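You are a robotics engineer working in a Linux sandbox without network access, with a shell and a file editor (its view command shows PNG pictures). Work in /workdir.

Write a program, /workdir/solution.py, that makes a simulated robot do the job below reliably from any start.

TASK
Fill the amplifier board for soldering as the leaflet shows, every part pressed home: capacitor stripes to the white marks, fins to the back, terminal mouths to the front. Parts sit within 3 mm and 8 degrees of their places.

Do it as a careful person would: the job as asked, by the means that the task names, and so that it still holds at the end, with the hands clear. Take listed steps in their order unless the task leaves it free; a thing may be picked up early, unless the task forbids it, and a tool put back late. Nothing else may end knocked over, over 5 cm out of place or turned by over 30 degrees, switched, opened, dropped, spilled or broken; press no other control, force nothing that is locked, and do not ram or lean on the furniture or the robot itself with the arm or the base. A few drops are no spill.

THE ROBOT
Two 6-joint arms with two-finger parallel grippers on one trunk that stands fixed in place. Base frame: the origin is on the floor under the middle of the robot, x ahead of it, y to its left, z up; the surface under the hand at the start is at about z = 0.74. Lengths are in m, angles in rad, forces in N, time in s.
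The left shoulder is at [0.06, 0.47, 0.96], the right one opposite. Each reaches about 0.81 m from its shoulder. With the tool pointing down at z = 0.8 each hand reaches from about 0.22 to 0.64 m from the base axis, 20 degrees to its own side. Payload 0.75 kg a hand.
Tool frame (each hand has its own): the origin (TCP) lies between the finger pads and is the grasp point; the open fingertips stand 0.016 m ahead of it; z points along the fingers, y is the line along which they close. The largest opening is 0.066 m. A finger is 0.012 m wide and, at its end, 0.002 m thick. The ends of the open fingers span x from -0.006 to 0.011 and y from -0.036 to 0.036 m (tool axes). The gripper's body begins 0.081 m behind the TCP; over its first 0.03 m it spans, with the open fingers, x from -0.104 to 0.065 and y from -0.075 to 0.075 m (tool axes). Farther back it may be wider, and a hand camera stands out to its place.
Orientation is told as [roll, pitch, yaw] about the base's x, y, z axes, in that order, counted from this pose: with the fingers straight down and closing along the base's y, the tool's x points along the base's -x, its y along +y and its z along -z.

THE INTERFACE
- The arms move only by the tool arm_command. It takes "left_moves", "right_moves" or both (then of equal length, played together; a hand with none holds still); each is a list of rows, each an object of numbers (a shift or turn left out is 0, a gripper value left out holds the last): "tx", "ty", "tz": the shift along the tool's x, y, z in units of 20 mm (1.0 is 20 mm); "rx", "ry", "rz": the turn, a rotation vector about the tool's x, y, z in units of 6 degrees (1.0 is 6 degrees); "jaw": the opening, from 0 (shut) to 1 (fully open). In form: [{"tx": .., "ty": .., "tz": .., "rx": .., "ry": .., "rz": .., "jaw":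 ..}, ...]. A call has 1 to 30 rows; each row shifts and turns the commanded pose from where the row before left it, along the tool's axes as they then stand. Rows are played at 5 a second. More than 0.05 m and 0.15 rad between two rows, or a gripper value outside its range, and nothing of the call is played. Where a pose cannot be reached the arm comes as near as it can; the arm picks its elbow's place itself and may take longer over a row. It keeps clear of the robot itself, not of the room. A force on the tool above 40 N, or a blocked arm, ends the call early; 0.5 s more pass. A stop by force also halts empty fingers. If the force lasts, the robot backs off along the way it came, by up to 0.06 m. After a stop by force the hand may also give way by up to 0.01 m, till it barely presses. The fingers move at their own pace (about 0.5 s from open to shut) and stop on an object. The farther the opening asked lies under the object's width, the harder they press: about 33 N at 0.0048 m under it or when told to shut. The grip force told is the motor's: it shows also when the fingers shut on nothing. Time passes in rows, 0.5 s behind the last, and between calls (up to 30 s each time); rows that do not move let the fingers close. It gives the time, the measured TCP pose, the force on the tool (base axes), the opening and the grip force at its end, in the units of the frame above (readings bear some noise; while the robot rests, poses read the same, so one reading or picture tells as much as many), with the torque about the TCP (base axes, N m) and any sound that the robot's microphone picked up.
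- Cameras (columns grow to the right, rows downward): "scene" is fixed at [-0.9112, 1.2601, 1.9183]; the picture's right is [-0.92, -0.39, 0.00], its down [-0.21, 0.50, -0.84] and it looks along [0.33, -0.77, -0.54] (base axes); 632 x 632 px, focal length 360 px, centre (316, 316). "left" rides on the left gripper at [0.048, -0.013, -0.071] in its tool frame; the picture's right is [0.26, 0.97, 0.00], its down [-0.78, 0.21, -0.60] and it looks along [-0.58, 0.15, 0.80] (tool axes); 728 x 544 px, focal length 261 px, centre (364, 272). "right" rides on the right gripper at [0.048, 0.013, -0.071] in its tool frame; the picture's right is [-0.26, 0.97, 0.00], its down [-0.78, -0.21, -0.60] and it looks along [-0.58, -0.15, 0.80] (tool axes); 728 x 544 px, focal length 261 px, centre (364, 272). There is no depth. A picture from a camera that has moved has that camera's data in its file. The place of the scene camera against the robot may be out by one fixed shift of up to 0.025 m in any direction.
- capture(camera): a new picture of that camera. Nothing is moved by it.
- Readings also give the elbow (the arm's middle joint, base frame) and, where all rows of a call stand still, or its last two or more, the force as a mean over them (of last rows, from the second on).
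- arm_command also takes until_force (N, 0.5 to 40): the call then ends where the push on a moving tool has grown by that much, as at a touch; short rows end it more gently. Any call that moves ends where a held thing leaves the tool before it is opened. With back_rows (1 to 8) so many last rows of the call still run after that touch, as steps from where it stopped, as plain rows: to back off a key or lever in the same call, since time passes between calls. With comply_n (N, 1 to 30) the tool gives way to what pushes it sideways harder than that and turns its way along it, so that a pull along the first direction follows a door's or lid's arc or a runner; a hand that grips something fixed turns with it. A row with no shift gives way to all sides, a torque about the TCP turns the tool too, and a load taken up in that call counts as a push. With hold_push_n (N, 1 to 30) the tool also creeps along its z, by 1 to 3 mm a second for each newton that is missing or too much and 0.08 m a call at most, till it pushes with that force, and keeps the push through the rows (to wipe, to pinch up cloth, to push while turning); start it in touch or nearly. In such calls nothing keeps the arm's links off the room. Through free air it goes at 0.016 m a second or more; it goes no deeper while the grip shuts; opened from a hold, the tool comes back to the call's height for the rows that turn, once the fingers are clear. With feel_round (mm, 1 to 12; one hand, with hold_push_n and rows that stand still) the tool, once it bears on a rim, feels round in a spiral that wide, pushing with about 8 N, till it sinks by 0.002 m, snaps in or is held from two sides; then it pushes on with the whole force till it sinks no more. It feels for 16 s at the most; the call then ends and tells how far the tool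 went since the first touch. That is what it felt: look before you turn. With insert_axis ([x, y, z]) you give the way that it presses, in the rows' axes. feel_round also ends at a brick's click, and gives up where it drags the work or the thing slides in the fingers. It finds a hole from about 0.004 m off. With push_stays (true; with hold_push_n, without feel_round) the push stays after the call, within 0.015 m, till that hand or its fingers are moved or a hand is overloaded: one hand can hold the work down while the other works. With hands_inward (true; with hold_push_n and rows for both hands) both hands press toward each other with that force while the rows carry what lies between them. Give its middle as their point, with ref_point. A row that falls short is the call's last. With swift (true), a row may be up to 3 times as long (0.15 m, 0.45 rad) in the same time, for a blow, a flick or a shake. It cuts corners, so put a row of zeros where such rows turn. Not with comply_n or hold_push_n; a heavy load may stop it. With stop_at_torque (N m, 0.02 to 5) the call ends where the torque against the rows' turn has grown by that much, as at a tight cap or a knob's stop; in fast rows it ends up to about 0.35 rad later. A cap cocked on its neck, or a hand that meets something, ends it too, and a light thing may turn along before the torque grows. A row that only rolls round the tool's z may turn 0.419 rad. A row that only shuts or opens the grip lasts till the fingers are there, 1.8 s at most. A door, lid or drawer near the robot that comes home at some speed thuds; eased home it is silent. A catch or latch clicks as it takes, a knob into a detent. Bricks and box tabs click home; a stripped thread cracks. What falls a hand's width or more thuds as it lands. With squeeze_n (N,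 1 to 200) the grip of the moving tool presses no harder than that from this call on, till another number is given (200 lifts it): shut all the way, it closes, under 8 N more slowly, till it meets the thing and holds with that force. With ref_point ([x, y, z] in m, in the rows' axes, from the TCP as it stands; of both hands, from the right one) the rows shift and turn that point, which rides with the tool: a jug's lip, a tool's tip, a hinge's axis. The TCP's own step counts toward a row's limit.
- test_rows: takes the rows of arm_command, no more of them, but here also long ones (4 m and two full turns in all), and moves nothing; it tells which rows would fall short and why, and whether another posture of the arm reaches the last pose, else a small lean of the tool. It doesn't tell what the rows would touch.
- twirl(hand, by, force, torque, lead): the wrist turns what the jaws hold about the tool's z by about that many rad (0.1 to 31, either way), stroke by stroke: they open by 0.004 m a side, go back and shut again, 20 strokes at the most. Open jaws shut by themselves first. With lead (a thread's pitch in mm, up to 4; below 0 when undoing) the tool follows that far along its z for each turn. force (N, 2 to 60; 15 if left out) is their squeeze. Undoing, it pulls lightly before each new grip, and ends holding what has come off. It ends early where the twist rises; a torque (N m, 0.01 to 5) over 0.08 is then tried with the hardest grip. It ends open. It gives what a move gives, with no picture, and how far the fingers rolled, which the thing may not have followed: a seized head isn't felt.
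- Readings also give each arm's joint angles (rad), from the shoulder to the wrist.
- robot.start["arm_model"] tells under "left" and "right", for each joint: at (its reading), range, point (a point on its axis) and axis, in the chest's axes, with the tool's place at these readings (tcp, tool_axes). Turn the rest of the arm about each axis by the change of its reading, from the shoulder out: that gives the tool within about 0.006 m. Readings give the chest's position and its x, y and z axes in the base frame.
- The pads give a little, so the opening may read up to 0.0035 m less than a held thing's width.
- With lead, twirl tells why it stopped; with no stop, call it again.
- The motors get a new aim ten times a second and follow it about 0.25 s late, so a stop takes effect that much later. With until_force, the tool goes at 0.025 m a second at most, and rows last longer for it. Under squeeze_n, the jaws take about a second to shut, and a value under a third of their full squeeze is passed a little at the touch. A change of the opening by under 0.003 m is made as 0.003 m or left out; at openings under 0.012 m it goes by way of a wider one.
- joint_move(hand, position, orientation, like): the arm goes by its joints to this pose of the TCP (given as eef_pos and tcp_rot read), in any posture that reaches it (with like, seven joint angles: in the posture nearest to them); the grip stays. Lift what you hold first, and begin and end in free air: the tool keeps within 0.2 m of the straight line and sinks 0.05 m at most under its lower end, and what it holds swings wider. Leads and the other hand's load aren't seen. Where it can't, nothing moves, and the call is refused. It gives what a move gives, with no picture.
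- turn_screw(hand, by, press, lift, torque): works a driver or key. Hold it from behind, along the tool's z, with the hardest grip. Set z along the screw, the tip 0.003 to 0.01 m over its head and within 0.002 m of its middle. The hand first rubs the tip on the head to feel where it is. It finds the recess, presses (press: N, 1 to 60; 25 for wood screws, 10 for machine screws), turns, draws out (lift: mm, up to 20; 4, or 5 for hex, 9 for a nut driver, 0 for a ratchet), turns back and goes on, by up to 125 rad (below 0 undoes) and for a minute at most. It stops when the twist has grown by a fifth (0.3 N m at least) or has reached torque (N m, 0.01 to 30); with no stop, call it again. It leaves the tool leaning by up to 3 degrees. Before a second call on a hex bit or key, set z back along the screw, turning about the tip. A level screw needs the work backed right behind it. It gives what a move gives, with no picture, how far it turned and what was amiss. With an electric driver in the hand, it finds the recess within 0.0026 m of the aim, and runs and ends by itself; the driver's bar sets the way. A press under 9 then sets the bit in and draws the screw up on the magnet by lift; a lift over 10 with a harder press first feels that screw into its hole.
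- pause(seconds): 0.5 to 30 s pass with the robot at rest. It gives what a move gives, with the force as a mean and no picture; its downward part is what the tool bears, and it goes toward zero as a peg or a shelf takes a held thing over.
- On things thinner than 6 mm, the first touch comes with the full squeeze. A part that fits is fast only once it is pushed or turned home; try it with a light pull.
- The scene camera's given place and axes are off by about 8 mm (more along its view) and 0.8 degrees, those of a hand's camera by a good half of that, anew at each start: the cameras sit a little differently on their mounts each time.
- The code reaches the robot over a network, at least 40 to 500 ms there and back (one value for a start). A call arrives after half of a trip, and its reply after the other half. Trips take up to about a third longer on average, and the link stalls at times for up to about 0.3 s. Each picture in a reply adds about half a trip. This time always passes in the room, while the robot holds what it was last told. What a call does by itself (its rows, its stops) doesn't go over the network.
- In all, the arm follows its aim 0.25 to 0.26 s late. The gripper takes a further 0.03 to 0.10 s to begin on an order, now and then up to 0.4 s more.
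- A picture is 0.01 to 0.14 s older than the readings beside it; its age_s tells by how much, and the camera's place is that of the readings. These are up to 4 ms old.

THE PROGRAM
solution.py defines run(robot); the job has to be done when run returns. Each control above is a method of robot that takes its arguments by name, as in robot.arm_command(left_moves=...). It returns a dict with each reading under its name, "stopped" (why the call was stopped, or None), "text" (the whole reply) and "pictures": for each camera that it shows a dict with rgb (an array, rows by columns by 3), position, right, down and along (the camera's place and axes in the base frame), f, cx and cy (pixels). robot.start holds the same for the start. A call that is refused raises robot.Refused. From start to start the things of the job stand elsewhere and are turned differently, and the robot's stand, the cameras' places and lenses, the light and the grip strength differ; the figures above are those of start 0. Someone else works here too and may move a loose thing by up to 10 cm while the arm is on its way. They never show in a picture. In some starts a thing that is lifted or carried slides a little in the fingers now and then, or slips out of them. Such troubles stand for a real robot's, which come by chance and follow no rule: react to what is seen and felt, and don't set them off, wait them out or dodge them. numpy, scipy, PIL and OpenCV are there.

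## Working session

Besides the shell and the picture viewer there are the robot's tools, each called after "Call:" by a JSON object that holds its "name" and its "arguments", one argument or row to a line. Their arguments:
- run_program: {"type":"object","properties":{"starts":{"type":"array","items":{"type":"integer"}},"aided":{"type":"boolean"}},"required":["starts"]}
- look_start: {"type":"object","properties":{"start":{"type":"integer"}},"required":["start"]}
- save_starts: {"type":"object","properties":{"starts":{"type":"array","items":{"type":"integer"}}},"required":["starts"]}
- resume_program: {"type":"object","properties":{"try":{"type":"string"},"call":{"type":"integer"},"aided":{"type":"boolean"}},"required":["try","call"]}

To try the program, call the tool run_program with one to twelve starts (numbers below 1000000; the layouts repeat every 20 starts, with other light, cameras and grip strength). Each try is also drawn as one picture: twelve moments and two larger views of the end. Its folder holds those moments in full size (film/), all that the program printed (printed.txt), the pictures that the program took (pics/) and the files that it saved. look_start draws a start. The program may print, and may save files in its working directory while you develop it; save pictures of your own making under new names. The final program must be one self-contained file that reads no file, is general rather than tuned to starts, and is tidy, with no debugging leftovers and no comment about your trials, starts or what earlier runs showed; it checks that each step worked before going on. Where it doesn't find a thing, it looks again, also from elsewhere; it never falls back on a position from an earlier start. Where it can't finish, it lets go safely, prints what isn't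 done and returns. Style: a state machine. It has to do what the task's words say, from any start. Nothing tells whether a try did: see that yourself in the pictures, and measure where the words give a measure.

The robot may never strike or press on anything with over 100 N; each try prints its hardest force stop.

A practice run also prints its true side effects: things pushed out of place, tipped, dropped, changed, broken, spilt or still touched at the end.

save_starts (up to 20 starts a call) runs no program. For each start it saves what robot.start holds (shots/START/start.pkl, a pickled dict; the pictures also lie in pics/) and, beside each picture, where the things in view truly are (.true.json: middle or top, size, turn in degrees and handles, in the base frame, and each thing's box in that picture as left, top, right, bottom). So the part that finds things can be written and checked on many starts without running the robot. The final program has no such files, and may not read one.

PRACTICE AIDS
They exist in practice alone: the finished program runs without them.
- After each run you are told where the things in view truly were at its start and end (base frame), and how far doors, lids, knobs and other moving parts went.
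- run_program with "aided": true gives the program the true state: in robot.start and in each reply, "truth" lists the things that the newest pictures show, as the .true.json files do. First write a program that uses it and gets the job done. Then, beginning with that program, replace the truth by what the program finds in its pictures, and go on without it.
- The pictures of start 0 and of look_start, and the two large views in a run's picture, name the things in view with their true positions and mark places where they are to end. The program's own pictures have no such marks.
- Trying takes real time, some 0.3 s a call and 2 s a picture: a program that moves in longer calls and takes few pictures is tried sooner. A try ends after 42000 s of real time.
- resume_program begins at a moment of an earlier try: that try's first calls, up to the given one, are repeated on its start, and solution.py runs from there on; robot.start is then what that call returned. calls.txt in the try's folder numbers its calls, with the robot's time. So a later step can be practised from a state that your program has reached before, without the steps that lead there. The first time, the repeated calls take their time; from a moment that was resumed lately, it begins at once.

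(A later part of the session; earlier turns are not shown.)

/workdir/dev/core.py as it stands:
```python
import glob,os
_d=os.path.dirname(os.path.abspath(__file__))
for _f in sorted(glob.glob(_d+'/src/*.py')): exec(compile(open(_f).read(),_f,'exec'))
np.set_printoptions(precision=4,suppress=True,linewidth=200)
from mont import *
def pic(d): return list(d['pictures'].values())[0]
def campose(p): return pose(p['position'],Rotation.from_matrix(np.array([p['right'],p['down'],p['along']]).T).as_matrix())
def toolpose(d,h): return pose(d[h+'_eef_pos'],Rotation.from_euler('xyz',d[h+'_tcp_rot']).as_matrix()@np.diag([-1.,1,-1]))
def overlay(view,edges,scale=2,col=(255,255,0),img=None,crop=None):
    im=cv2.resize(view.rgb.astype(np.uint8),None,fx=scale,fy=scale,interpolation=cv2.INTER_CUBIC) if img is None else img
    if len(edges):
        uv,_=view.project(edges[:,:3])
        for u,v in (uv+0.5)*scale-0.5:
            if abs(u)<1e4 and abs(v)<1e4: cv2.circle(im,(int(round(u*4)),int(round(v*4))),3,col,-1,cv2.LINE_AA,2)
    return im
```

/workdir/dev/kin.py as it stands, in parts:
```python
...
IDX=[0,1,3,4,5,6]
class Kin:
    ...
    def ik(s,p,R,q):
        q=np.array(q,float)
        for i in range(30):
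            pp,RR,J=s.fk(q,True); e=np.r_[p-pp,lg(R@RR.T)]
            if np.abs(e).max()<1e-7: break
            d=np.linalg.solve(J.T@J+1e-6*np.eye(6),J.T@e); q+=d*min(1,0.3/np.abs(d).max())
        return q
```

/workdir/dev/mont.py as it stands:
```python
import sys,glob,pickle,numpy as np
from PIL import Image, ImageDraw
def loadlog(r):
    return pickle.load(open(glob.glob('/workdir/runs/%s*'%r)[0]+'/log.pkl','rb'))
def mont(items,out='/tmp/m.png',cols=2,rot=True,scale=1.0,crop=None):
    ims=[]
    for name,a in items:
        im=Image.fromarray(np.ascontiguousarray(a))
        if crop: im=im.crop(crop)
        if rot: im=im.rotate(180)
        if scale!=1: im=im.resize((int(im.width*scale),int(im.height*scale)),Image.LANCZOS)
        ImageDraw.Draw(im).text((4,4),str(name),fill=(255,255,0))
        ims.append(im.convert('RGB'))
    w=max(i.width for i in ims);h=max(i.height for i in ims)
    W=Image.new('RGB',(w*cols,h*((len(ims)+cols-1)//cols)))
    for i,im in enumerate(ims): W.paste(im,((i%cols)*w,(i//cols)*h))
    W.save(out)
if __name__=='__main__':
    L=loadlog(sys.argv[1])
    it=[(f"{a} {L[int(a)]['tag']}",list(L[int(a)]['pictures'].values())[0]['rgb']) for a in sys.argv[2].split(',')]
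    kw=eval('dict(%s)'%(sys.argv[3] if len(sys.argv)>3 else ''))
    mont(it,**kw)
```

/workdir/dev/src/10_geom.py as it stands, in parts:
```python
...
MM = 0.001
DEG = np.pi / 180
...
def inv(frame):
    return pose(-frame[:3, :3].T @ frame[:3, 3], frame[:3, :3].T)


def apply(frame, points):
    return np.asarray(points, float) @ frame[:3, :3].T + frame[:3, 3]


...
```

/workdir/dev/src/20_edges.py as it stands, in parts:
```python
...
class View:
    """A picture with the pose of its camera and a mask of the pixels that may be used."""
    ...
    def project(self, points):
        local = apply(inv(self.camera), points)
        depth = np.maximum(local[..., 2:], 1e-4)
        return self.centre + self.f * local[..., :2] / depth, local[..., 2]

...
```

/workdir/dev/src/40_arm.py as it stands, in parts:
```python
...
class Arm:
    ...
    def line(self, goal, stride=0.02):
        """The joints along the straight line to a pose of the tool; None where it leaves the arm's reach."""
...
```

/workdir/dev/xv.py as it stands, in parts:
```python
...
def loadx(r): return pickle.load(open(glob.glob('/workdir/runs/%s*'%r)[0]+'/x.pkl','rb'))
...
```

View /tmp/m.png

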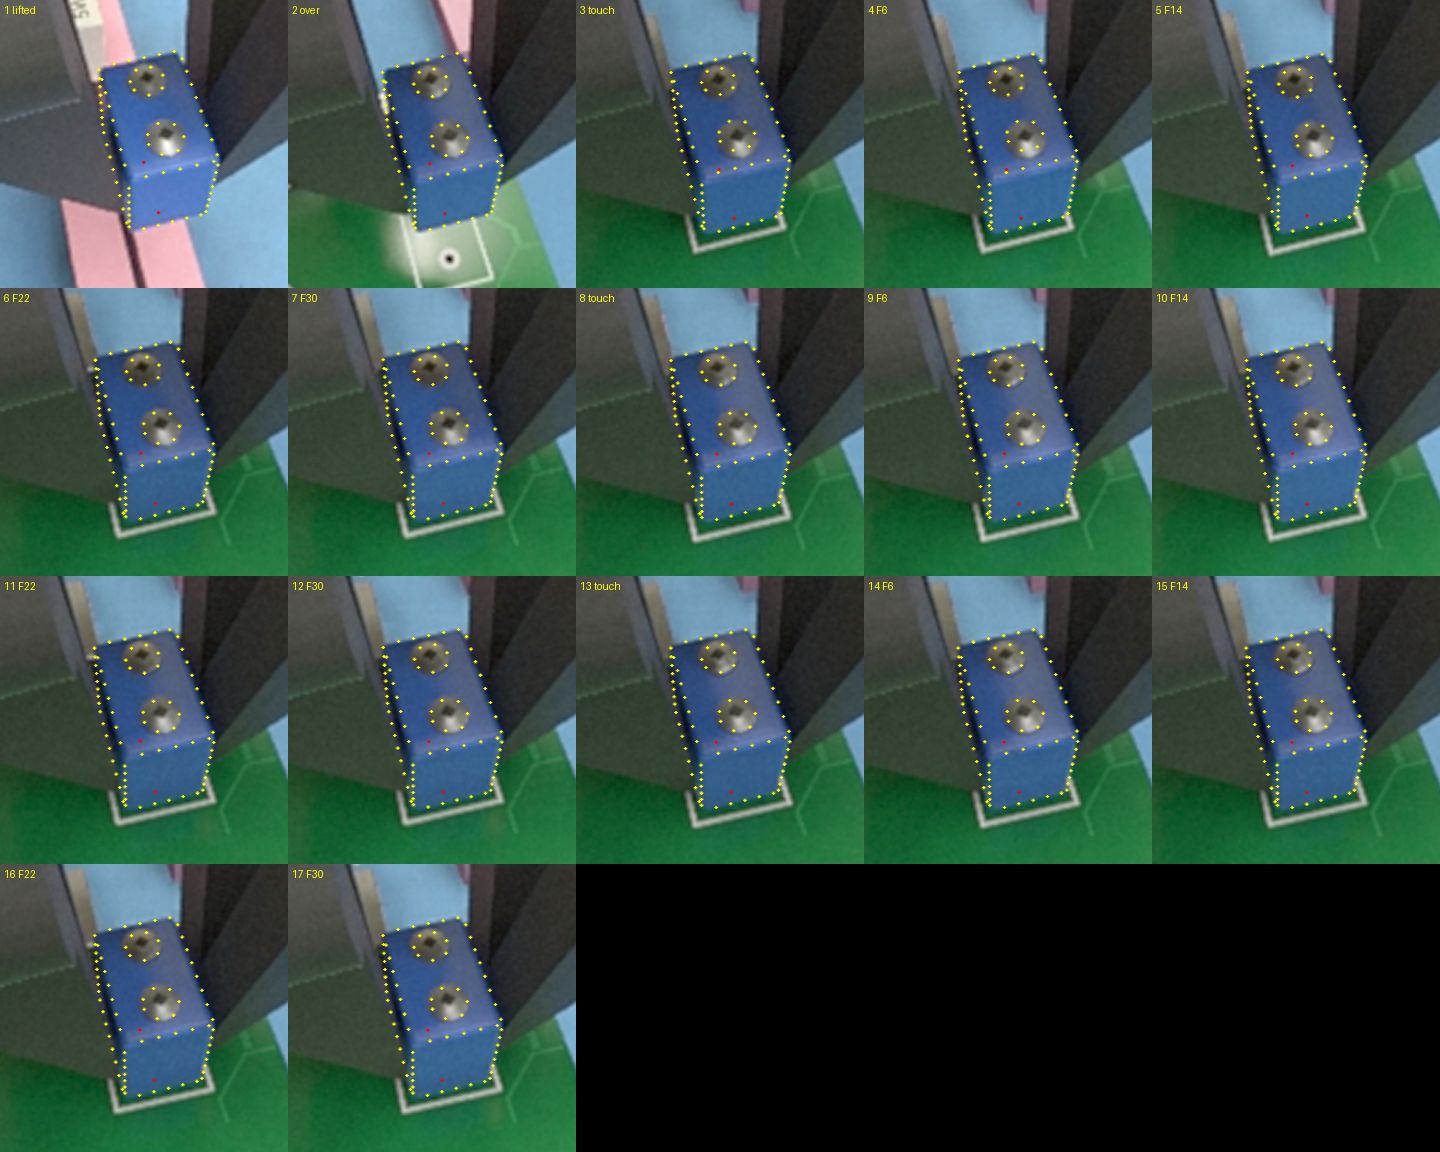

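```bash
cd /workdir/dev; cat > cl.py <<'E'
from xv import *
np.set_printoptions(precision=1,suppress=True)
V,C=loadx(sys.argv[1]); h=sys.argv[2]; a,b=int(sys.argv[3]),int(sys.argv[4])
for i,(k,kw,rep) in enumerate(C):
    if a<=i<b and k!='capture':
        rows=kw.get(h+'_moves',[]); s=np.sum([[r.get(x,0) for x in('tx','ty','tz')] for r in rows],0)*20 if rows else ''
        print(i,k,len(rows),s,np.array(rep[h+'_eef_pos'])*1e3,np.array(rep[h+'_tcp_rot'])/DEG,rep[h+'_ft_force'],rep[h+'_finger_gap'],rep['stopped'],[l for l in rep['text'].split('\n') if not l.startswith(('left','right','chest','t:'))])
E
python3 cl.py 014 right 28 104
```

```text
28 arm_command 1 [ 1.6 -1.1  7.6] [ 532.7 -114.4  823.8] [ -0.5   3.8 -96.1] [7.6, 5.2, -1.9] 0.0118 None []
29 arm_command 1 [ 0.2 -0.1 -1. ] [ 532.2 -114.6  823.6] [ -0.5   3.8 -96.1] [3.8, 2.3, -1.5] 0.0118 None []
30 arm_command 1 [-0.1 -0.2 -0.6] [ 531.6 -115.2  823.5] [ -0.7   3.6 -96.1] [1.9, 1.7, -1.8] 0.0118 None []
31 arm_command 2 [-4.8 -3.7 24. ] [ 530.6 -114.1  817.3] [ -0.8   4.1 -96. ] [3.0, 1.7, 7.7] 0.0118 None []
33 arm_command 1 [-3.3  0.2  5.2] [ 530.6 -114.1  817.1] [ -0.8   4.1 -96. ] [2.6, 2.5, 9.4] 0.0118 None []
34 arm_command 1 [-2.2 -0.8  4.4] [ 530.2 -114.1  817. ] [ -0.5   3.8 -95.8] [-3.4, -1.6, 8.0] 0.0118 None []
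36 arm_command 1 [-2.7 -1.7  5.7] [ 530.2 -114.   816.8] [ -0.3   3.6 -95.7] [1.5, 2.2, 13.3] 0.0118 None []
37 arm_command 1 [-2.4 -1.4  5.8] [ 530.1 -115.1  813.7] [ -0.1   3.1 -95.5] [4.1, 4.5, 14.6] 0.0118 None []
39 arm_command 1 [-3.2 -1.8  8.6] [ 529.8 -115.7  810.4] [  0.    2.6 -95.3] [2.7, 1.6, 14.1] 0.0118 None ['heard: snap']
40 arm_command 1 [-2.5 -2.   8.8] [ 529.9 -115.5  809.9] [  0.2   2.4 -95.1] [3.5, 4.0, 19.8] 0.0118 None []
42 arm_command 1 [-1.6 -1.8  6.1] [ 529.9 -115.5  809.9] [  0.4   2.3 -95.1] [4.5, 4.5, 24.5] 0.0118 None []
43 arm_command 1 [-1.9 -1.9  5.6] [ 529.4 -115.3  809.7] [  0.6   2.  -95.1] [-2.4, -0.3, 23.4] 0.0118 None []
45 arm_command 2 [ 18.3  13.5 -51. ] [ 529.4 -116.1  810.4] [  0.5   1.9 -95.1] [-2.7, -3.8, 2.0] 0.0118 None []
46 arm_command 1 [ 1.3  1.8 -6.4] [ 529.2 -116.2  810.6] [  0.3   1.9 -95.1] [-6.9, -5.9, -6.7] 0.0118 None []
47 arm_command 1 [ 2.1  1.4 -5.8] [ 529.6 -116.2  810.7] [ -0.1   2.1 -95.3] [-0.4, -0.7, -6.0] 0.0118 None []
48 arm_command 1 [ 2.5  1.6 -5.7] [ 530.1 -116.3  812.4] [ -0.1   2.3 -95.5] [-8.6, -6.7, -9.9] 0.0118 None []
49 arm_command 1 [ 2.6  1.9 -7.4] [ 533.7 -116.6  819.2] [ -0.1   2.9 -95.9] [-3.6, -4.4, -9.2] 0.0118 None []
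50 arm_command 1 [  3.6   4.7 -12.8] [ 538.9 -116.6  830.6] [  0.2   4.  -96.4] [-8.7, -9.3, -9.3] 0.0118 None []
51 arm_command 1 [ -9.1 -10.9   4.8] [ 527.2 -112.9  825.8] [ -1.5   2.9 -95.3] [5.9, 6.2, -11.3] 0.0118 None []
52 arm_command 1 [-3.7  5.4  6.2] [ 526.8 -114.3  817.1] [ -1.5   2.8 -95. ] [7.9, 6.3, -11.5] 0.0118 None []
53 arm_command 1 [ 1.   2.7 -5.6] [ 527.7 -114.8  818.9] [ -1.3   2.8 -95. ] [-1.8, 0.4, -11.4] 0.0118 None []
54 arm_command 1 [-0.1  1.2 -1.8] [ 528.7 -114.4  823.1] [ -1.2   2.8 -94.9] [-3.1, -1.5, -11.5] 0.0118 None []
55 arm_command 1 [-0.6 -1.9  3.3] [ 529.7 -115.3  820.2] [ -1.3   3.1 -95.2] [7.8, 6.8, -10.8] 0.0118 None []
56 arm_command 1 [-1.1  1.3 -1.3] [ 529.2 -115.4  819.8] [ -1.2   2.9 -95.3] [-1.5, 1.2, -11.4] 0.0118 None []
57 arm_command 1 [ 1.8  1.8 -4.4] [ 529.6 -115.5  819.8] [ -1.1   2.9 -95.3] [2.4, 3.5, -11.5] 0.0118 None []
58 arm_command 1 [-6. -7. 32.] [ 530.1 -116.4  812.6] [ -1.3   2.9 -95.3] [-4.3, -2.3, -4.8] 0.0118 None []
60 arm_command 1 [-2.1 -2.3  9. ] [ 530.5 -116.1  812.3] [ -1.3   2.9 -95.3] [1.9, 2.7, 6.5] 0.0118 None []
61 arm_command 1 [-1.6 -0.4  4.5] [ 530.2 -116.2  812.3] [ -1.4   2.8 -95.3] [-4.3, -1.3, 3.9] 0.0118 None []
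63 arm_command 1 [-2.6 -1.4  5.6] [ 530.2 -116.1  812.1] [ -1.2   2.6 -95.1] [-4.9, -2.2, 7.6] 0.0118 None []
64 arm_command 1 [-2.2 -1.3  5.8] [ 530.2 -116.1  811.8] [ -1.    2.3 -94.9] [-3.3, -0.5, 11.5] 0.0118 None []
66 arm_command 1 [-2.  -1.5  5.9] [ 530.  -116.3  809.9] [ -0.9   1.9 -94.7] [-4.3, -1.2, 14.3] 0.0118 None []
67 arm_command 1 [-2.  -1.7  7.4] [ 529.9 -116.2  809.8] [ -0.4   1.6 -94.4] [1.9, 2.3, 19.0] 0.0118 None []
69 arm_command 1 [-1.3 -2.3  5.7] [ 529.9 -116.3  809.7] [ -0.3   1.4 -94.4] [3.6, 5.0, 21.7] 0.0118 None []
70 arm_command 1 [-1.6 -1.8  5.7] [ 529.7 -116.4  809.7] [ -0.2   1.3 -94.3] [-1.0, 1.1, 23.5] 0.0118 None []
72 arm_command 2 [ 16.   12.9 -51.3] [ 529.7 -116.9  810.8] [ -0.4   1.1 -94.4] [-4.7, -4.1, -1.0] 0.0118 None []
73 arm_command 1 [ 1.4  1.6 -6.7] [ 530.4 -117.   810.6] [ -0.4   1.2 -94.5] [1.0, -0.1, -7.3] 0.0118 None []
74 arm_command 1 [ 1.9  2.2 -5.5] [ 532.6 -117.4  815.3] [ -0.4   1.4 -94.7] [-9.0, -7.2, -8.7] 0.0118 None []
75 arm_command 1 [  2.    3.6 -10.5] [ 535.3 -117.5  820.9] [ -0.2   1.7 -94.9] [-6.5, -6.1, -9.6] 0.0118 None []
76 arm_command 1 [ -4.4  -3.7 -15.3] [ 527.9 -116.4  813.8] [ -2.4   2.3 -95. ] [15.2, 13.3, -13.4] 0.0118 None []
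77 arm_command 1 [-1.3  1.8  7.1] [ 527.1 -116.3  811.5] [ -2.4   2.4 -95.1] [12.2, 11.4, -7.6] 0.0118 None []
78 arm_command 1 [ 0.   1.  -2.2] [ 526.9 -116.3  811.5] [ -2.    2.3 -95.3] [10.0, 10.4, -7.5] 0.0118 None []
79 arm_command 1 [ 1.5  2.5 -7.1] [ 526.8 -116.5  811.6] [ -2.    2.3 -95.2] [6.6, 8.1, -11.7] 0.0118 None []
80 arm_command 1 [ 0.2  1.1 -3.2] [ 528.7 -116.9  812. ] [ -1.7   2.3 -95. ] [15.2, 11.9, -13.9] 0.0118 None []
81 arm_command 1 [ 1.1 -0.6 -1.9] [ 528.7 -117.   812. ] [ -1.7   2.3 -95.2] [9.7, 9.4, -14.5] 0.0118 None []
82 arm_command 1 [ 0.1  0.2 -2. ] [ 528.2 -116.8  814.2] [ -1.9   2.4 -95.2] [8.5, 8.3, -15.4] 0.0118 None []
83 arm_command 2 [-1.4 -0.5  8.1] [ 529.  -117.4  811.7] [ -1.8   2.5 -95.3] [12.4, 11.1, -7.9] 0.0118 None []
85 arm_command 1 [-8.9 -9.9 39. ] [ 528.9 -117.1  811.3] [ -1.8   2.5 -95.1] [1.0, 2.6, 0.9] 0.0118 None []
86 arm_command 1 [-1.6 -0.9  4.6] [ 528.7 -117.2  811.3] [ -1.8   2.5 -95.1] [-1.9, 0.9, -2.1] 0.0118 None []
88 arm_command 1 [-2.6 -1.2  5.6] [ 528.6 -117.1  811.2] [ -1.6   2.3 -95. ] [-4.0, 0.1, 0.1] 0.0118 None []
89 arm_command 1 [-2.1 -1.4  5.7] [ 528.6 -116.6  810.9] [ -1.2   2.1 -94.7] [6.1, 6.9, 7.1] 0.0118 None []
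91 arm_command 1 [-1.4 -1.6  5.9] [ 528.5 -116.5  810.8] [ -0.9   2.  -94.6] [5.8, 8.0, 9.9] 0.0118 None []
92 arm_command 1 [-1.9 -1.7  5.7] [ 528.  -116.7  809.9] [ -0.4   1.7 -94.3] [0.6, 2.9, 11.4] 0.0118 None []
94 arm_command 1 [-1.6 -2.7  6.4] [ 527.8 -116.9  809.7] [  0.    1.5 -94.2] [1.3, 3.6, 14.3] 0.0118 None []
95 arm_command 1 [-1.6 -2.5  5.8] [ 527.6 -117.   809.8] [  0.2   1.5 -94.1] [7.4, 8.3, 15.6] 0.0118 None []
97 arm_command 2 [ 16.   13.8 -51.1] [ 527.4 -118.   810.7] [  0.2   1.5 -94.1] [0.4, 0.7, -3.6] 0.0118 None []
98 arm_command 1 [ 1.   1.6 -6.5] [ 527.5 -118.   810.8] [  0.2   1.5 -94.2] [2.3, 3.8, -5.0] 0.0118 None []
99 arm_command 1 [ 2.   1.8 -5.7] [ 529.3 -118.8  811.8] [  0.2   2.  -94.4] [3.9, 3.1, -10.8] 0.0118 None []
100 arm_command 1 [ 1.8  3.4 -6.7] [ 531.  -119.4  812.2] [  0.4   2.2 -94.5] [4.1, 3.6, -12.1] 0.0118 None []
101 arm_command 1 [ 1.8  3.5 -6.1] [ 531.7 -120.   812.2] [  0.1   2.6 -94.6] [0.6, 1.1, -12.1] 0.0118 None []
102 arm_command 1 [ 2.4  1.9 -5.7] [ 537.9 -120.9  819.8] [  0.5   3.6 -95.1] [5.1, 1.5, -11.3] 0.0118 None []
```

```bash
cd /workdir/dev; cat > st5.py <<'E'
from core import *
from kin import Kin,IDX
am,ch,out=pickle.load(open('../runs/008_start2/id.pkl','rb'))
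np.set_printoptions(precision=1)
h='right'
K=Kin({'arm_model':am,'chest position':ch},h); O=[o for o in out if o[0]==h]; c0=O[0][2]; print(c0)
for k,o in enumerate(O):
    if o[1] not in('j1','j4'): continue
    q=np.array(o[3][h+'_joint angles'])[IDX]; T=toolpose(o[3],h); Q=K.ik(T[:3,3],T[:3,:3],o[2])
    print(o[1],((o[2]-c0)*1e3).round().astype(int),((q-c0)*1e3).round().astype(int),((Q-c0)*1e3).round(1))
E
python3 st5.py | head -90; cat e4.py
```

```text
[ 0.7  0.8  1.  -0.1  0.6  0.1]
j1 [0 3 0 0 0 0] [-2  2 -4  2  2 -1] [-2.3  3.8 -7.2 -0.1  5.6  0.6]
j1 [0 6 0 0 0 0] [-2  2 -2  2 -3 -1] [-2.5  3.6 -5.2  2.  -2.5 -1.2]
j1 [0 9 0 0 0 0] [-2  9 -2  2 13 -1] [-2.4 10.2 -5.8  2.7 14.7 -1.4]
j1 [ 0 12  0  0  0  0] [-2 10 -2  2  9 -1] [-2.3 10.1 -2.2  1.8  9.3 -0.5]
j1 [ 0 15  0  0  0  0] [-2 10 -2  2  4 -1] [-2.4 12.1 -6.7  1.1  6.7  0. ]
j1 [ 0 18  0  0  0  0] [-2 12 -2  2 -1 -1] [-2.8 12.8 -4.1  3.6 -1.8 -2.2]
j1 [ 0 21  0  0  0  0] [-2 19 -2  2  7 -1] [-2.6 17.4  0.2  3.1  4.3 -2. ]
j1 [ 0 24  0  0  0  0] [-2 21 -2  2  7 -1] [-2.4 19.1 -0.4  3.2  5.3 -1.9]
j1 [ 0 27  0  0  0  0] [-2 21 -2  2  2  2] [-2.6 21.4 -3.7  2.7  1.3  0.6]
j1 [ 0 30  0  0  0  0] [-2 24 -2  2 -5  2] [-2.2 25.1 -4.   1.5 -4.   2.1]
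j1 [ 0 33  0  0  0  0] [-2 28 -2  2 -1  2] [-2.5 28.7 -4.3  2.9 -0.4  0.9]
j1 [ 0 36  0  0  0  0] [-2 30  0  2 -3  2] [-1.9 30.3 -2.7  1.  -1.5  1.5]
j1 [ 0 39  0  0  0  0] [-2 38  0 -9  6  8] [-1.7 38.1 -1.  -9.3  5.8  8.2]
j1 [ 0 42  0  0  0  0] [ 0 38  0  4  4  1] [-0.9 39.1 -1.1  3.7  4.   2.1]
j1 [ 0 39  0  0  0  0] [ 0 40  0  4  7 -1] [-0.4 41.5 -5.1  0.9 11.9  2.3]
j1 [ 0 36  0  0  0  0] [ 0 40  0  0  7 -1] [-0.9 40.8 -3.3 -0.   9.8 -0.4]
j1 [ 0 33  0  0  0  0] [ 0 40  0  0 13 -1] [-1.1 39.6 -0.9  1.  12.6 -1.4]
j1 [ 0 30  0  0  0  0] [ 0 40  0 -3  4  2] [-1.3 40.5 -2.  -0.7  3.8 -0.1]
j1 [ 0 27  0  0  0  0] [ 0 40  0 -3  4  2] [-1.5 40.2 -1.4 -0.6  3.5 -0.3]
j1 [ 0 24  0  0  0  0] [ 0 40  0 -3 13  2] [-1.2 39.7 -1.6 -2.1 14.4  1. ]
j1 [ 0 21  0  0  0  0] [ 0 40  0 -3  6  2] [-1.1 40.8 -3.5 -3.7  8.3  2.4]
j1 [ 0 18  0  0  0  0] [ 0 40  0 -3  7  2] [-1.1 39.8 -1.  -3.8  6.7  2.6]
j1 [ 0 15  0  0  0  0] [ 0 40  0 -3  7  2] [-1.1 39.8 -1.  -3.8  6.7  2.6]
j1 [ 0 12  0  0  0  0] [ 0 40  0 -3  7  2] [-1.1 39.8 -1.  -3.8  6.7  2.6]
j1 [0 9 0 0 0 0] [ 0 38  0  0  6  2] [-1.2 39.  -3.4  0.4  6.6  2.2]
j1 [0 6 0 0 0 0] [-2 35  0  0  6  2] [-1.1 35.  -0.7  0.1  6.   2.4]
j1 [0 3 0 0 0 0] [-2 35 -4  2 14  2] [-1.2 35.2 -5.3  2.1 15.3  2.8]
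j1 [0 0 0 0 0 0] [-2 30 -4  0  9  1] [-1.  31.3 -7.8 -1.2 11.9  1.4]
j1 [ 0 -3  0  0  0  0] [-2 26 -4  0  7  1] [-0.9 26.  -4.9  0.2  7.2 -0.5]
j1 [ 0 -6  0  0  0  0] [-2 24 -4  2 13 -1] [-1.  25.7 -7.6  1.7 15.1  2. ]
j1 [ 0 -9  0  0  0  0] [-2 21 -4  5 11 -1] [-1.1 22.5 -7.6  5.1 13.  -0.2]
j1 [  0 -12   0   0   0   0] [-2 16 -6  4  4  1] [-1.3 16.7 -9.1  3.6  6.4 -1.1]
j1 [  0 -15   0   0   0   0] [-2 14 -4  4  7  1] [-1.7 16.3 -8.3  4.6  8.9 -2.2]
j1 [  0 -18   0   0   0   0] [-2 14 -4  4 14  1] [-0.9 12.7 -3.8  1.3 13.3  1.1]
j1 [  0 -21   0   0   0   0] [-2 10 -6 -2 11  1] [-1.1 10.7 -6.8 -2.2 12.5  2.1]
j1 [  0 -24   0   0   0   0] [-2  7 -4 -2 11  1] [-1.6  8.1 -7.6 -0.1 13.7 -0.2]
j1 [  0 -27   0   0   0   0] [-2  2 -6  2  7  1] [-1.6  0.9 -4.8  2.4  6.9  0.7]
j1 [  0 -30   0   0   0   0] [-2  0 -4  5 13  1] [-1.1  0.6 -4.1  2.2 12.6  4.3]
j1 [  0 -33   0   0   0   0] [-2 -5 -6  9  7 -6] [-1.9 -6.1 -4.6 11.2  6.1 -8.7]
j1 [  0 -36   0   0   0   0] [-2 -7 -6 11  7 -8] [-1.7 -7.4 -6.6 11.1  8.3 -8.6]
j1 [  0 -39   0   0   0   0] [ -2 -12  -6   4   6  -8] [ -2.2 -12.7  -6.8   6.5   7.2 -10.8]
j1 [  0 -42   0   0   0   0] [ -2 -16  -6   4   6  -8] [ -1.7 -15.7  -6.8   4.4   6.3  -8.1]
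j1 [  0 -39   0   0   0   0] [ -2 -16  -6   4   6  -8] [ -1.7 -15.6  -6.7   4.3   6.1  -8. ]
j1 [  0 -36   0   0   0   0] [ -2 -16  -6   0   2  -5] [ -1.2 -15.5  -6.9  -1.5   3.6  -2. ]
j1 [  0 -33   0   0   0   0] [ -2 -16  -2   4   9  -5] [ -1.1 -15.7  -3.    3.7   9.6  -3.8]
j1 [  0 -30   0   0   0   0] [ -2 -16  -2   4   9  -5] [ -1.1 -15.7  -3.    3.7   9.6  -3.8]
j1 [  0 -27   0   0   0   0] [ -2 -16  -2   4   2  -5] [ -1.6 -15.2  -4.4   3.5   3.4  -3.3]
j1 [  0 -24   0   0   0   0] [ -2 -16   0   4   6  -5] [ -1.2 -15.9  -2.1   3.2   6.9  -3.5]
j1 [  0 -21   0   0   0   0] [ -2 -16  -2   5   9  -5] [ -1.  -16.4  -1.1   2.3   8.5  -1.8]
j1 [  0 -18   0   0   0   0] [ -2 -16  -2   5   2  -5] [ -1.  -16.3  -0.8   2.5   1.1  -2. ]
j1 [  0 -15   0   0   0   0] [ -2 -16  -2   5   4  -5] [ -1.3 -16.4  -1.    4.4   3.1  -4.5]
j1 [  0 -12   0   0   0   0] [ -2 -12   0   4  11  -5] [ -1.3 -12.3  -0.5   1.9   8.8  -3. ]
j1 [ 0 -9  0  0  0  0] [-2 -9 -2  4  7 -5] [-1.  -9.4 -1.1  1.3  6.5 -2.2]
j1 [ 0 -6  0  0  0  0] [-2 -7 -2  4  6 -5] [-1.4 -5.  -5.2  2.2  8.2 -3.2]
j1 [ 0 -3  0  0  0  0] [-2 -5 -2  2  0 -5] [-1.7 -4.8 -4.1  3.5  1.7 -6. ]
j1 [0 0 0 0 0 0] [-2  0  0  9  7 -5] [-1.5  0.7 -3.4  9.9  9.2 -5.4]
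j4 [0 0 0 0 2 0] [-2  3 -6  2  7  4] [-1.3  5.  -7.6  1.3  7.7  4.9]
j4 [0 0 0 0 4 0] [-2  3 -6  2  7  4] [-1.3  5.  -7.6  1.3  7.7  4.9]
j4 [0 0 0 0 6 0] [-2  3 -6  2  7  4] [-1.3  5.  -7.6  1.3  7.7  4.9]
j4 [0 0 0 0 8 0] [-2  3 -4  9 14 -5] [-0.6  4.5 -5.9  5.6 15.2 -2.6]
j4 [ 0  0  0  0 10  0] [-2  3 -4  9 14 -6] [-0.6  4.9 -6.7  6.  17.7 -2.9]
j4 [ 0  0  0  0 12  0] [-2  3 -4  9 14 -6] [-0.6  4.9 -6.7  6.  17.7 -2.9]
j4 [ 0  0  0  0 14  0] [-2  3 -4  9 14 -6] [-0.6  4.9 -6.7  6.  17.7 -2.9]
j4 [ 0  0  0  0 16  0] [-2  3 -6  9 30 -6] [-1.4  4.  -6.4  8.7 30.2 -6.6]
j4 [ 0  0  0  0 18  0] [-2  3 -6  7 30 -6] [-1.4  4.  -6.4  8.7 30.2 -6.6]
j4 [ 0  0  0  0 20  0] [-2  3 -6  7 30 -6] [-0.8  4.3 -7.4  4.8 31.1 -2.9]
j4 [ 0  0  0  0 18  0] [-2  3 -6  7 30 -6] [-0.8  4.3 -7.4  4.8 31.1 -2.9]
j4 [ 0  0  0  0 16  0] [-2  3 -6  7 30 -6] [-0.8  4.4 -7.3  4.8 30.9 -2.9]
j4 [ 0  0  0  0 14  0] [-2  3 -6  2 25 -6] [-1.4  5.2 -9.8  2.5 27.7 -6.3]
j4 [ 0  0  0  0 12  0] [-2  3 -6  2 20 -6] [-1.5  2.8 -4.6  2.7 18.9 -6.4]
j4 [ 0  0  0  0 10  0] [-2  3 -6  2 20 -6] [-1.5  3.3 -5.9  2.8 19.7 -6.5]
j4 [0 0 0 0 8 0] [-2  5 -7  4 21 -6] [-1.4  3.8 -6.4  4.4 21.5 -6.2]
j4 [0 0 0 0 6 0] [-2  5 -7  4 23 -6] [-1.5  3.5 -5.8  4.5 21.2 -6.4]
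j4 [0 0 0 0 4 0] [-2  5 -7  4 25 -6] [-1.4  4.1 -7.6  5.3 26.5 -7. ]
j4 [0 0 0 0 2 0] [-2  5 -7  0  7 -3] [-0.7  3.9 -6.1 -3.3  5.6  0.7]
j4 [0 0 0 0 0 0] [-2  5 -7  0  7 -3] [-0.7  3.9 -6.1 -3.3  5.6  0.7]
j4 [ 0  0  0  0 -2  0] [-2  5 -7  0  7 -3] [-0.7  3.9 -6.1 -3.3  5.6  0.7]
j4 [ 0  0  0  0 -4  0] [-2  5 -7  0  7 -3] [-0.7  4.  -5.9 -3.3  5.3  0.8]
j4 [ 0  0  0  0 -6  0] [-2  5 -7  0 -1 -3] [-0.6  5.7 -9.9 -1.2  0.4 -1.1]
j4 [ 0  0  0  0 -8  0] [-2  5 -7  0 -1 -3] [-0.6  5.2 -8.6 -1.2 -0.4 -1. ]
j4 [  0   0   0   0 -10   0] [-2  5 -7  0  4 -3] [-1.2  5.4 -8.5  0.7  5.2 -3. ]
j4 [  0   0   0   0 -12   0] [-2  5 -7  0  4 -3] [-1.2  5.4 -8.5  0.7  5.2 -3. ]
j4 [  0   0   0   0 -14   0] [ -2   5 -13   2   7  -3] [ -0.9   4.8 -12.6  -1.7   8.2   0.5]
j4 [  0   0   0   0 -16   0] [ -2   5 -13   2  -1  -3] [ -0.9   5.  -13.3  -0.2  -0.6  -0.8]
j4 [  0   0   0   0 -18   0] [ -2   5 -13   2  -1  -3] [ -0.9   5.  -13.3  -0.2  -0.6  -0.8]
j4 [  0   0   0   0 -20   0] [ -2   5 -11   2 -10  -1] [ -0.9   6.1 -14.9  -0.4  -7.1   0.9]
j4 [  0   0   0   0 -18   0] [ -2   5 -11   2 -10  -1] [ -1.3   5.7 -14.1   0.9  -8.6  -1.1]
j4 [  0   0   0   0 -16   0] [  0   5 -11   2 -10  -1] [ -1.3   5.7 -14.1   0.9  -8.6  -1.1]
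j4 [  0   0   0   0 -14   0] [ -2   5 -11  -3  -5   1] [ -1.6   5.3 -12.4  -1.9  -4.7   0.2]
def run(robot):
    b=Bot(robot); out=[]
    for h,s,p,R in (('right',-1,[0.57,-0.02,0.88],tool(38,40)),('left',1,[0.53,0.2,0.87],tool(-10,0))):
        K=Kin(robot.start,h)
        b.go(h,[0.42,s*0.3,1.0],tool(0,0),jaw=0.3,quiet=True)
        b.go(h,p,R,still=0)
        q0=K.ik(np.array(p),R,np.array(b.last[h+'_joint angles'])[IDX])
        def step(q,tag,still=0,n=1):
            b.go(h,*K.fk(q),still=still,n=n,quiet=True); out.append((h,tag,q.copy(),b.last))
        for k in range(3): step(q0,'rest',k*3)
        for j,d,n in ((0,0.001,12),(1,0.003,14),(2,0.003,10),(3,0.002,8),(4,0.002,10),(5,0.002,10)):
            q=q0.copy()
            for sg in [1]*n+[-1]*2*n+[1]*n:
                q[j]+=sg*d; step(q,'j%d'%j)
        b.go(h,[0.40,s*0.35,0.98],tool(0,0),tag='away',quiet=True)
    pickle.dump((robot.start['arm_model'],robot.start['chest position'],out),open('id.pkl','wb'))
```

```bash
cd /workdir/dev; python3 - <<'E'
from core import *
for r in ('003','004','005','006'):
    try: L=loadlog(r)
    except Exception as e: print(r,e); continue
    print(r,[(i,d['tag']) for i,d in enumerate(L) if d.get('pictures')][:70])
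E
cat lib0.py | head -70
```

```text
003 [(0, 'start'), (2, '')]
004 [(0, 'start'), (3, ''), (5, ''), (7, ''), (9, ''), (11, ''), (13, ''), (15, ''), (17, ''), (19, ''), (21, ''), (25, ''), (27, ''), (29, ''), (31, ''), (33, ''), (35, ''), (37, ''), (39, ''), (41, ''), (43, '')]
005 [(0, 'start'), (5, 'hand'), (7, 'hand'), (9, 'hand'), (11, 'hand'), (13, 'hand'), (17, ''), (19, ''), (21, ''), (23, ''), (25, ''), (27, ''), (29, ''), (31, ''), (33, ''), (35, ''), (37, ''), (39, ''), (41, ''), (43, ''), (45, ''), (47, ''), (49, ''), (51, ''), (53, ''), (55, ''), (57, ''), (59, ''), (61, ''), (63, ''), (65, ''), (68, ''), (70, ''), (72, ''), (74, ''), (76, ''), (78, ''), (80, ''), (82, ''), (84, ''), (86, ''), (88, ''), (90, ''), (92, ''), (94, ''), (96, ''), (98, ''), (100, ''), (102, ''), (104, ''), (106, ''), (108, ''), (110, ''), (112, ''), (114, ''), (116, '')]
006 [(0, 'start'), (4, ''), (6, ''), (8, ''), (10, ''), (12, ''), (14, ''), (16, ''), (18, ''), (20, ''), (22, ''), (24, ''), (26, ''), (28, ''), (30, ''), (32, ''), (34, ''), (36, ''), (38, ''), (40, ''), (42, ''), (44, ''), (46, ''), (48, ''), (50, ''), (52, ''), (54, ''), (56, ''), (58, ''), (60, ''), (63, ''), (65, ''), (67, ''), (69, ''), (71, ''), (73, ''), (75, ''), (77, ''), (79, ''), (81, ''), (83, ''), (85, ''), (87, ''), (89, ''), (91, ''), (93, ''), (95, ''), (97, ''), (99, ''), (101, ''), (103, ''), (105, ''), (107, ''), (109, ''), (111, ''), (113, ''), (115, ''), (117, ''), (119, '')]
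import numpy as np, pickle, time, os
from scipy.spatial.transform import Rotation as Ro
np.set_printoptions(precision=4,suppress=True,linewidth=200)
R0=np.diag([-1.,1,-1])
def Rrpy(r): return Ro.from_euler('xyz',r).as_matrix()@R0
def rv(v): return Ro.from_rotvec(v).as_matrix()
def lg(R): return Ro.from_matrix(R).as_rotvec()
def tool(yaw,pitch,roll=0):
    return rv([0,0,np.radians(yaw)])@rv([np.radians(roll),0,0])@rv([0,-np.radians(pitch),0])@R0
SH={'left':np.array([0.06,0.47,0.96]),'right':np.array([0.06,-0.47,0.96])}
def wrist(h,p,R): return np.linalg.norm(np.array(p)-0.2*R[:,2]-SH[h])
def lean(h,p,R,lim=0.585):
    # lean the tool outward from the shoulder until the wrist is in reach
    d=np.array(p)-SH[h]; ax=np.cross(d,[0,0,1.]); ax/=np.linalg.norm(ax)
    for a in range(0,70):
        Rn=rv(ax*np.radians(a))@R
        if wrist(h,p,Rn)<=lim: return Rn
    raise ValueError('reach')
class Bot:
    def __init__(s,robot):
        s.r=robot; s.last=robot.start; s.log=[]
        s.cmd={h:s.meas(h) for h in ('left','right')}
        s.jaw={'left':1.,'right':1.}
        s.keep('start',robot.start)
    def meas(s,h):
        return np.array(s.last[h+'_eef_pos']),Rrpy(s.last[h+'_tcp_rot'])
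    def keep(s,tag,rep):
        d={k:v for k,v in rep.items()}; d['tag']=tag; d['cmd']=dict(s.cmd); d['jaw']=dict(s.jaw)
        s.log.append(d)
    def save(s):
        pickle.dump(s.log,open('log.pkl','wb'))
    def rows(s,h,p,R,jaw=None,step=0.03,ang=0.12,n=None):
        p0,Ra=s.cmd[h]
        w=lg(Ra.T@R)
        n=n or max(1,int(np.ceil(max(np.linalg.norm(p-p0)/step,np.linalg.norm(w)/ang))))
        out=[];Rc=Ra
        for i in range(n):
            pn=p0+(p-p0)*(i+1)/n; Rn=Ra@rv(w*(i+1)/n)
            if i<n-1: Rn=lean(h,pn,Rn,0.598)
            t=Rc.T@((p-p0)/n)/0.02; r=lg(Rc.T@Rn)/np.radians(6)
            row=dict(tx=t[0],ty=t[1],tz=t[2],rx=r[0],ry=r[1],rz=r[2])
            if jaw is not None: row['jaw']=jaw
            out.append({k:float(v) for k,v in row.items()}); Rc=Rn
        return out
    def go(s,h,p,R,jaw=None,tag='',step=0.03,still=1,n=None,quiet=False,**kw):
        p=np.array(p,float)
        rows=s.rows(h,p,R,jaw,step,0.1,n)+[{'tx':0.}]*still
        t0=time.time(); bad=''
        for i in range(0,len(rows),30):
            rep=s.r.arm_command(**{h+'_moves':rows[i:i+30]},**kw)
            bad=[l for l in rep['text'].split('\n') if 'out of reach' in l]
            if bad or rep['stopped']: break
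        s.last=rep; s.cmd[h]=(p,R)
        if jaw is not None: s.jaw[h]=jaw
        s.keep(tag,rep)
        pm,Rm=s.meas(h)
        if not quiet or bad or rep['stopped']: print(len(s.log)-1,tag,h[0],'t',rep['t'],'cmd',p,'err',((pm-p)*1000).round(1),np.degrees(lg(Rm@R.T)).round(1),'F',rep[h+'_ft_force'],'gap',rep[h+'_finger_gap'],rep[h+'_finger_force'],rep['stopped'] or '',bad or '')
        if bad or rep['stopped']: s.cmd[h]=(pm,Rm)
        return rep
    def cap(s,c,tag=''):
        rep=s.r.capture(camera=c); s.keep(tag,rep); return rep
```

```bash
cd /workdir/dev; python3 mont.py 005 5,7,9,11,13 "cols=2,rot=False"
```

```text
(no output)
```

View /tmp/m.png

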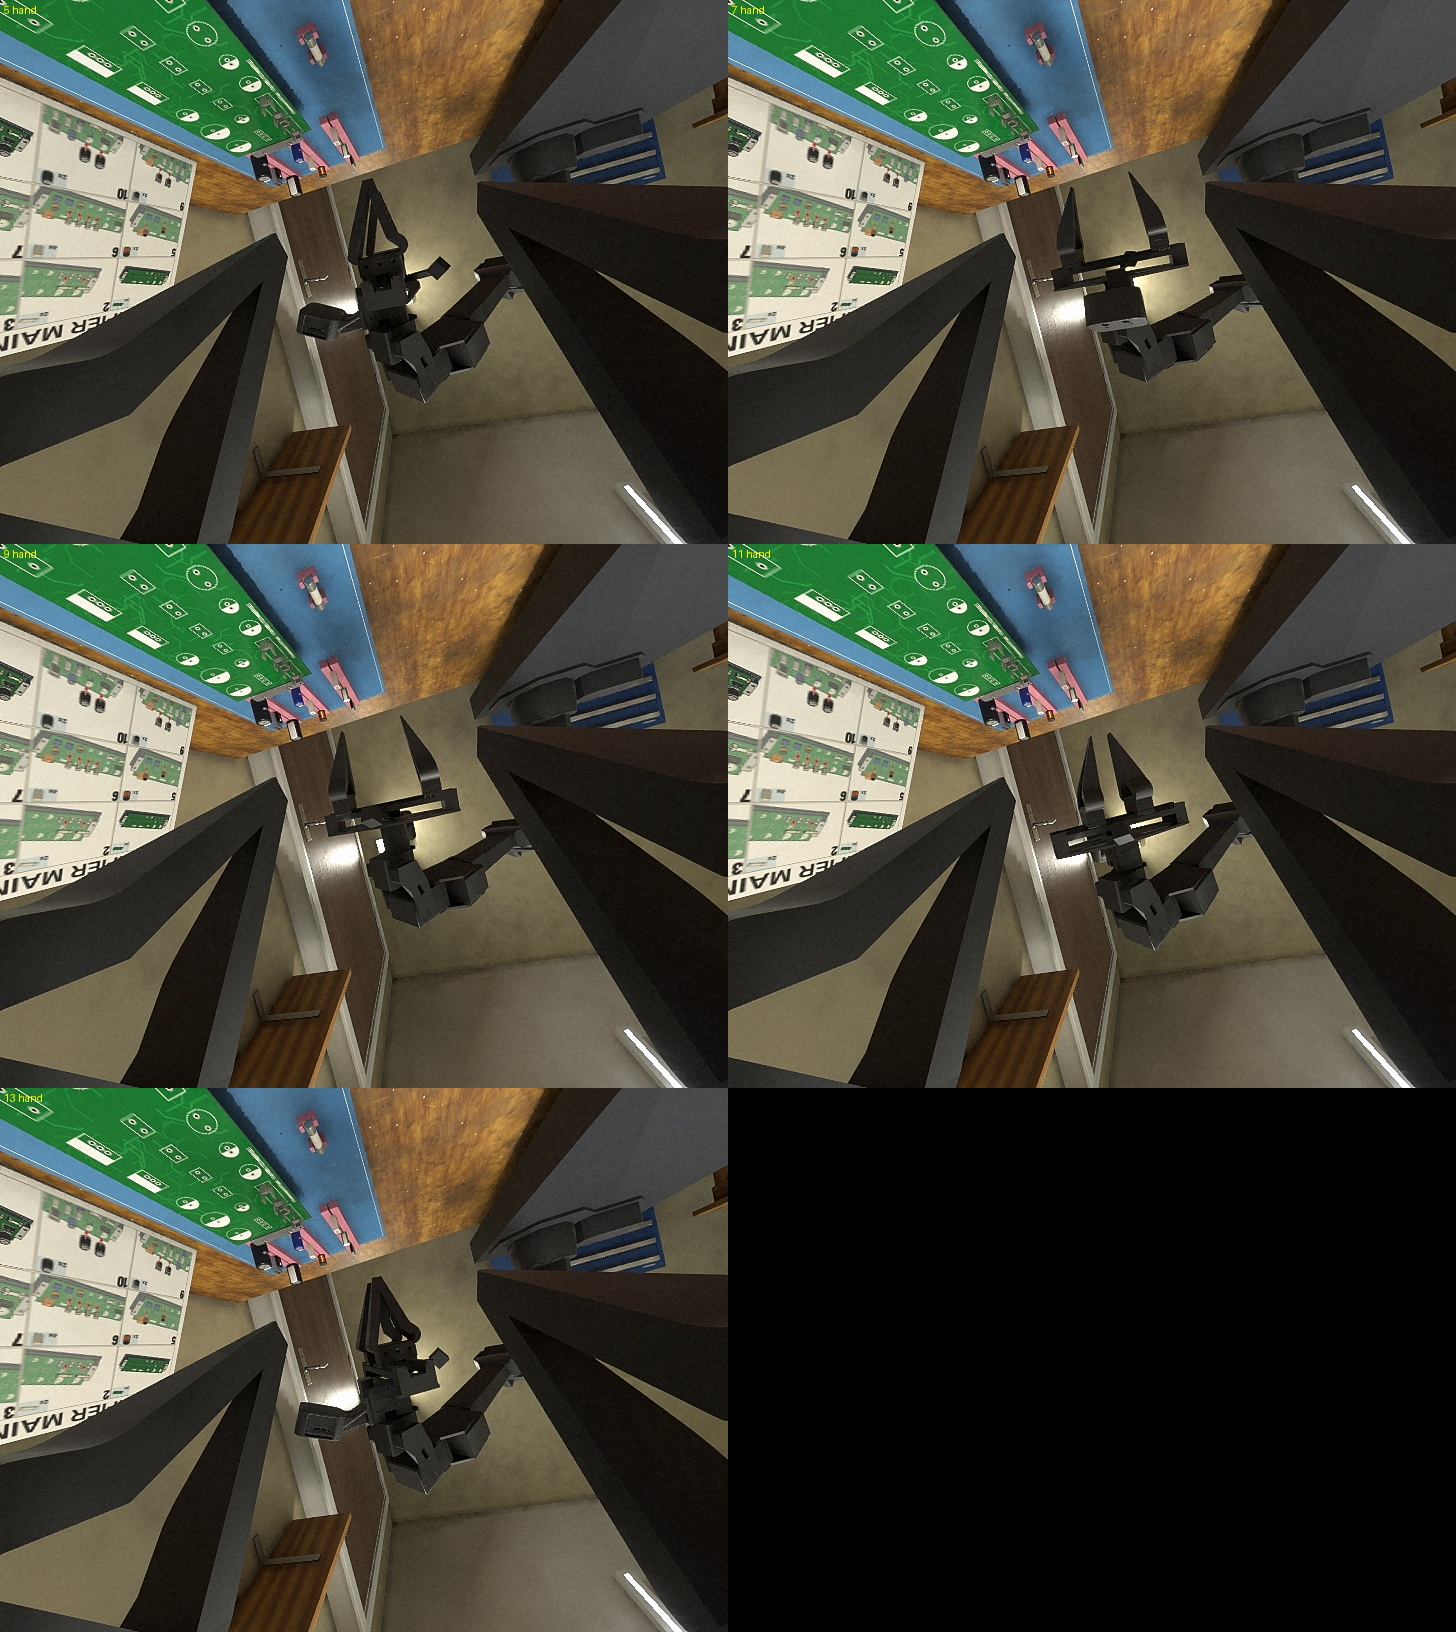

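```bash
cd /workdir/dev; cat > hm.py <<'E'
from core import *
L=loadlog('005'); items=[]
def rect(i,axis,off,shift=(0,0)):
    d=L[i]; p=d['pictures']['right']; v=View(p,campose(p)); T=toolpose(d,'left')
    s=3; a=np.arange(-120,120,1/s)+shift[0]; z=np.arange(-210,30,1/s)+shift[1]; A,Z=np.meshgrid(a,z)
    P=np.zeros(A.shape+(3,)); P[...,axis]=A; P[...,1-axis]=off; P[...,2]=Z
    uv=v.project(apply(T,P.reshape(-1,3)*MM))[0].reshape(A.shape+(2,)).astype(np.float32)
    im=cv2.remap(p['rgb'],uv,None,cv2.INTER_CUBIC); im=((im/255)**0.5*255).astype(np.uint8)
    for x in range(-120,120,20): cv2.line(im,((x+120)*s,0),((x+120)*s,720),(0,200,255) if x==0 else(0,110,150)); cv2.putText(im,str(x),((x+120)*s+2,715),0,.4,(255,255,0))
    for x in range(-200,30,20): cv2.line(im,(0,(x+210)*s),(720,(x+210)*s),(0,200,255) if x==0 else(0,110,150)); cv2.putText(im,str(x),(2,(x+210)*s-2),0,.4,(255,255,0))
    print(i,apply(inv(T),v.camera[:3,3])*1e3,d['left_finger_gap'])
    return im
mont([('5',rect(5,0,0)),('7',rect(7,1,0)),('11',rect(11,1,0)),('13',rect(13,0,0))],cols=2,rot=False)
E
python3 hm.py
```

```text
Traceback (most recent call last):
  File "/workdir/dev/hm.py", line 13, in <module>
    mont([('5',rect(5,0,0)),('7',rect(7,1,0)),('11',rect(11,1,0)),('13',rect(13,0,0))],cols=2,rot=False)
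               ~~~~^^^^^^^
  File "/workdir/dev/hm.py", line 4, in rect
    d=L[i]; p=d['pictures']['right']; v=View(p,campose(p)); T=toolpose(d,'left')
                                                              ~~~~~~~~^^^^^^^^^^
  File "/workdir/dev/core.py", line 8, in toolpose
    def toolpose(d,h): return pose(d[h+'_eef_pos'],Rotation.from_euler('xyz',d[h+'_tcp_rot']).as_matrix()@np.diag([-1.,1,-1]))
                                   ~^^^^^^^^^^^^^^
KeyError: 'left_eef_pos'
```

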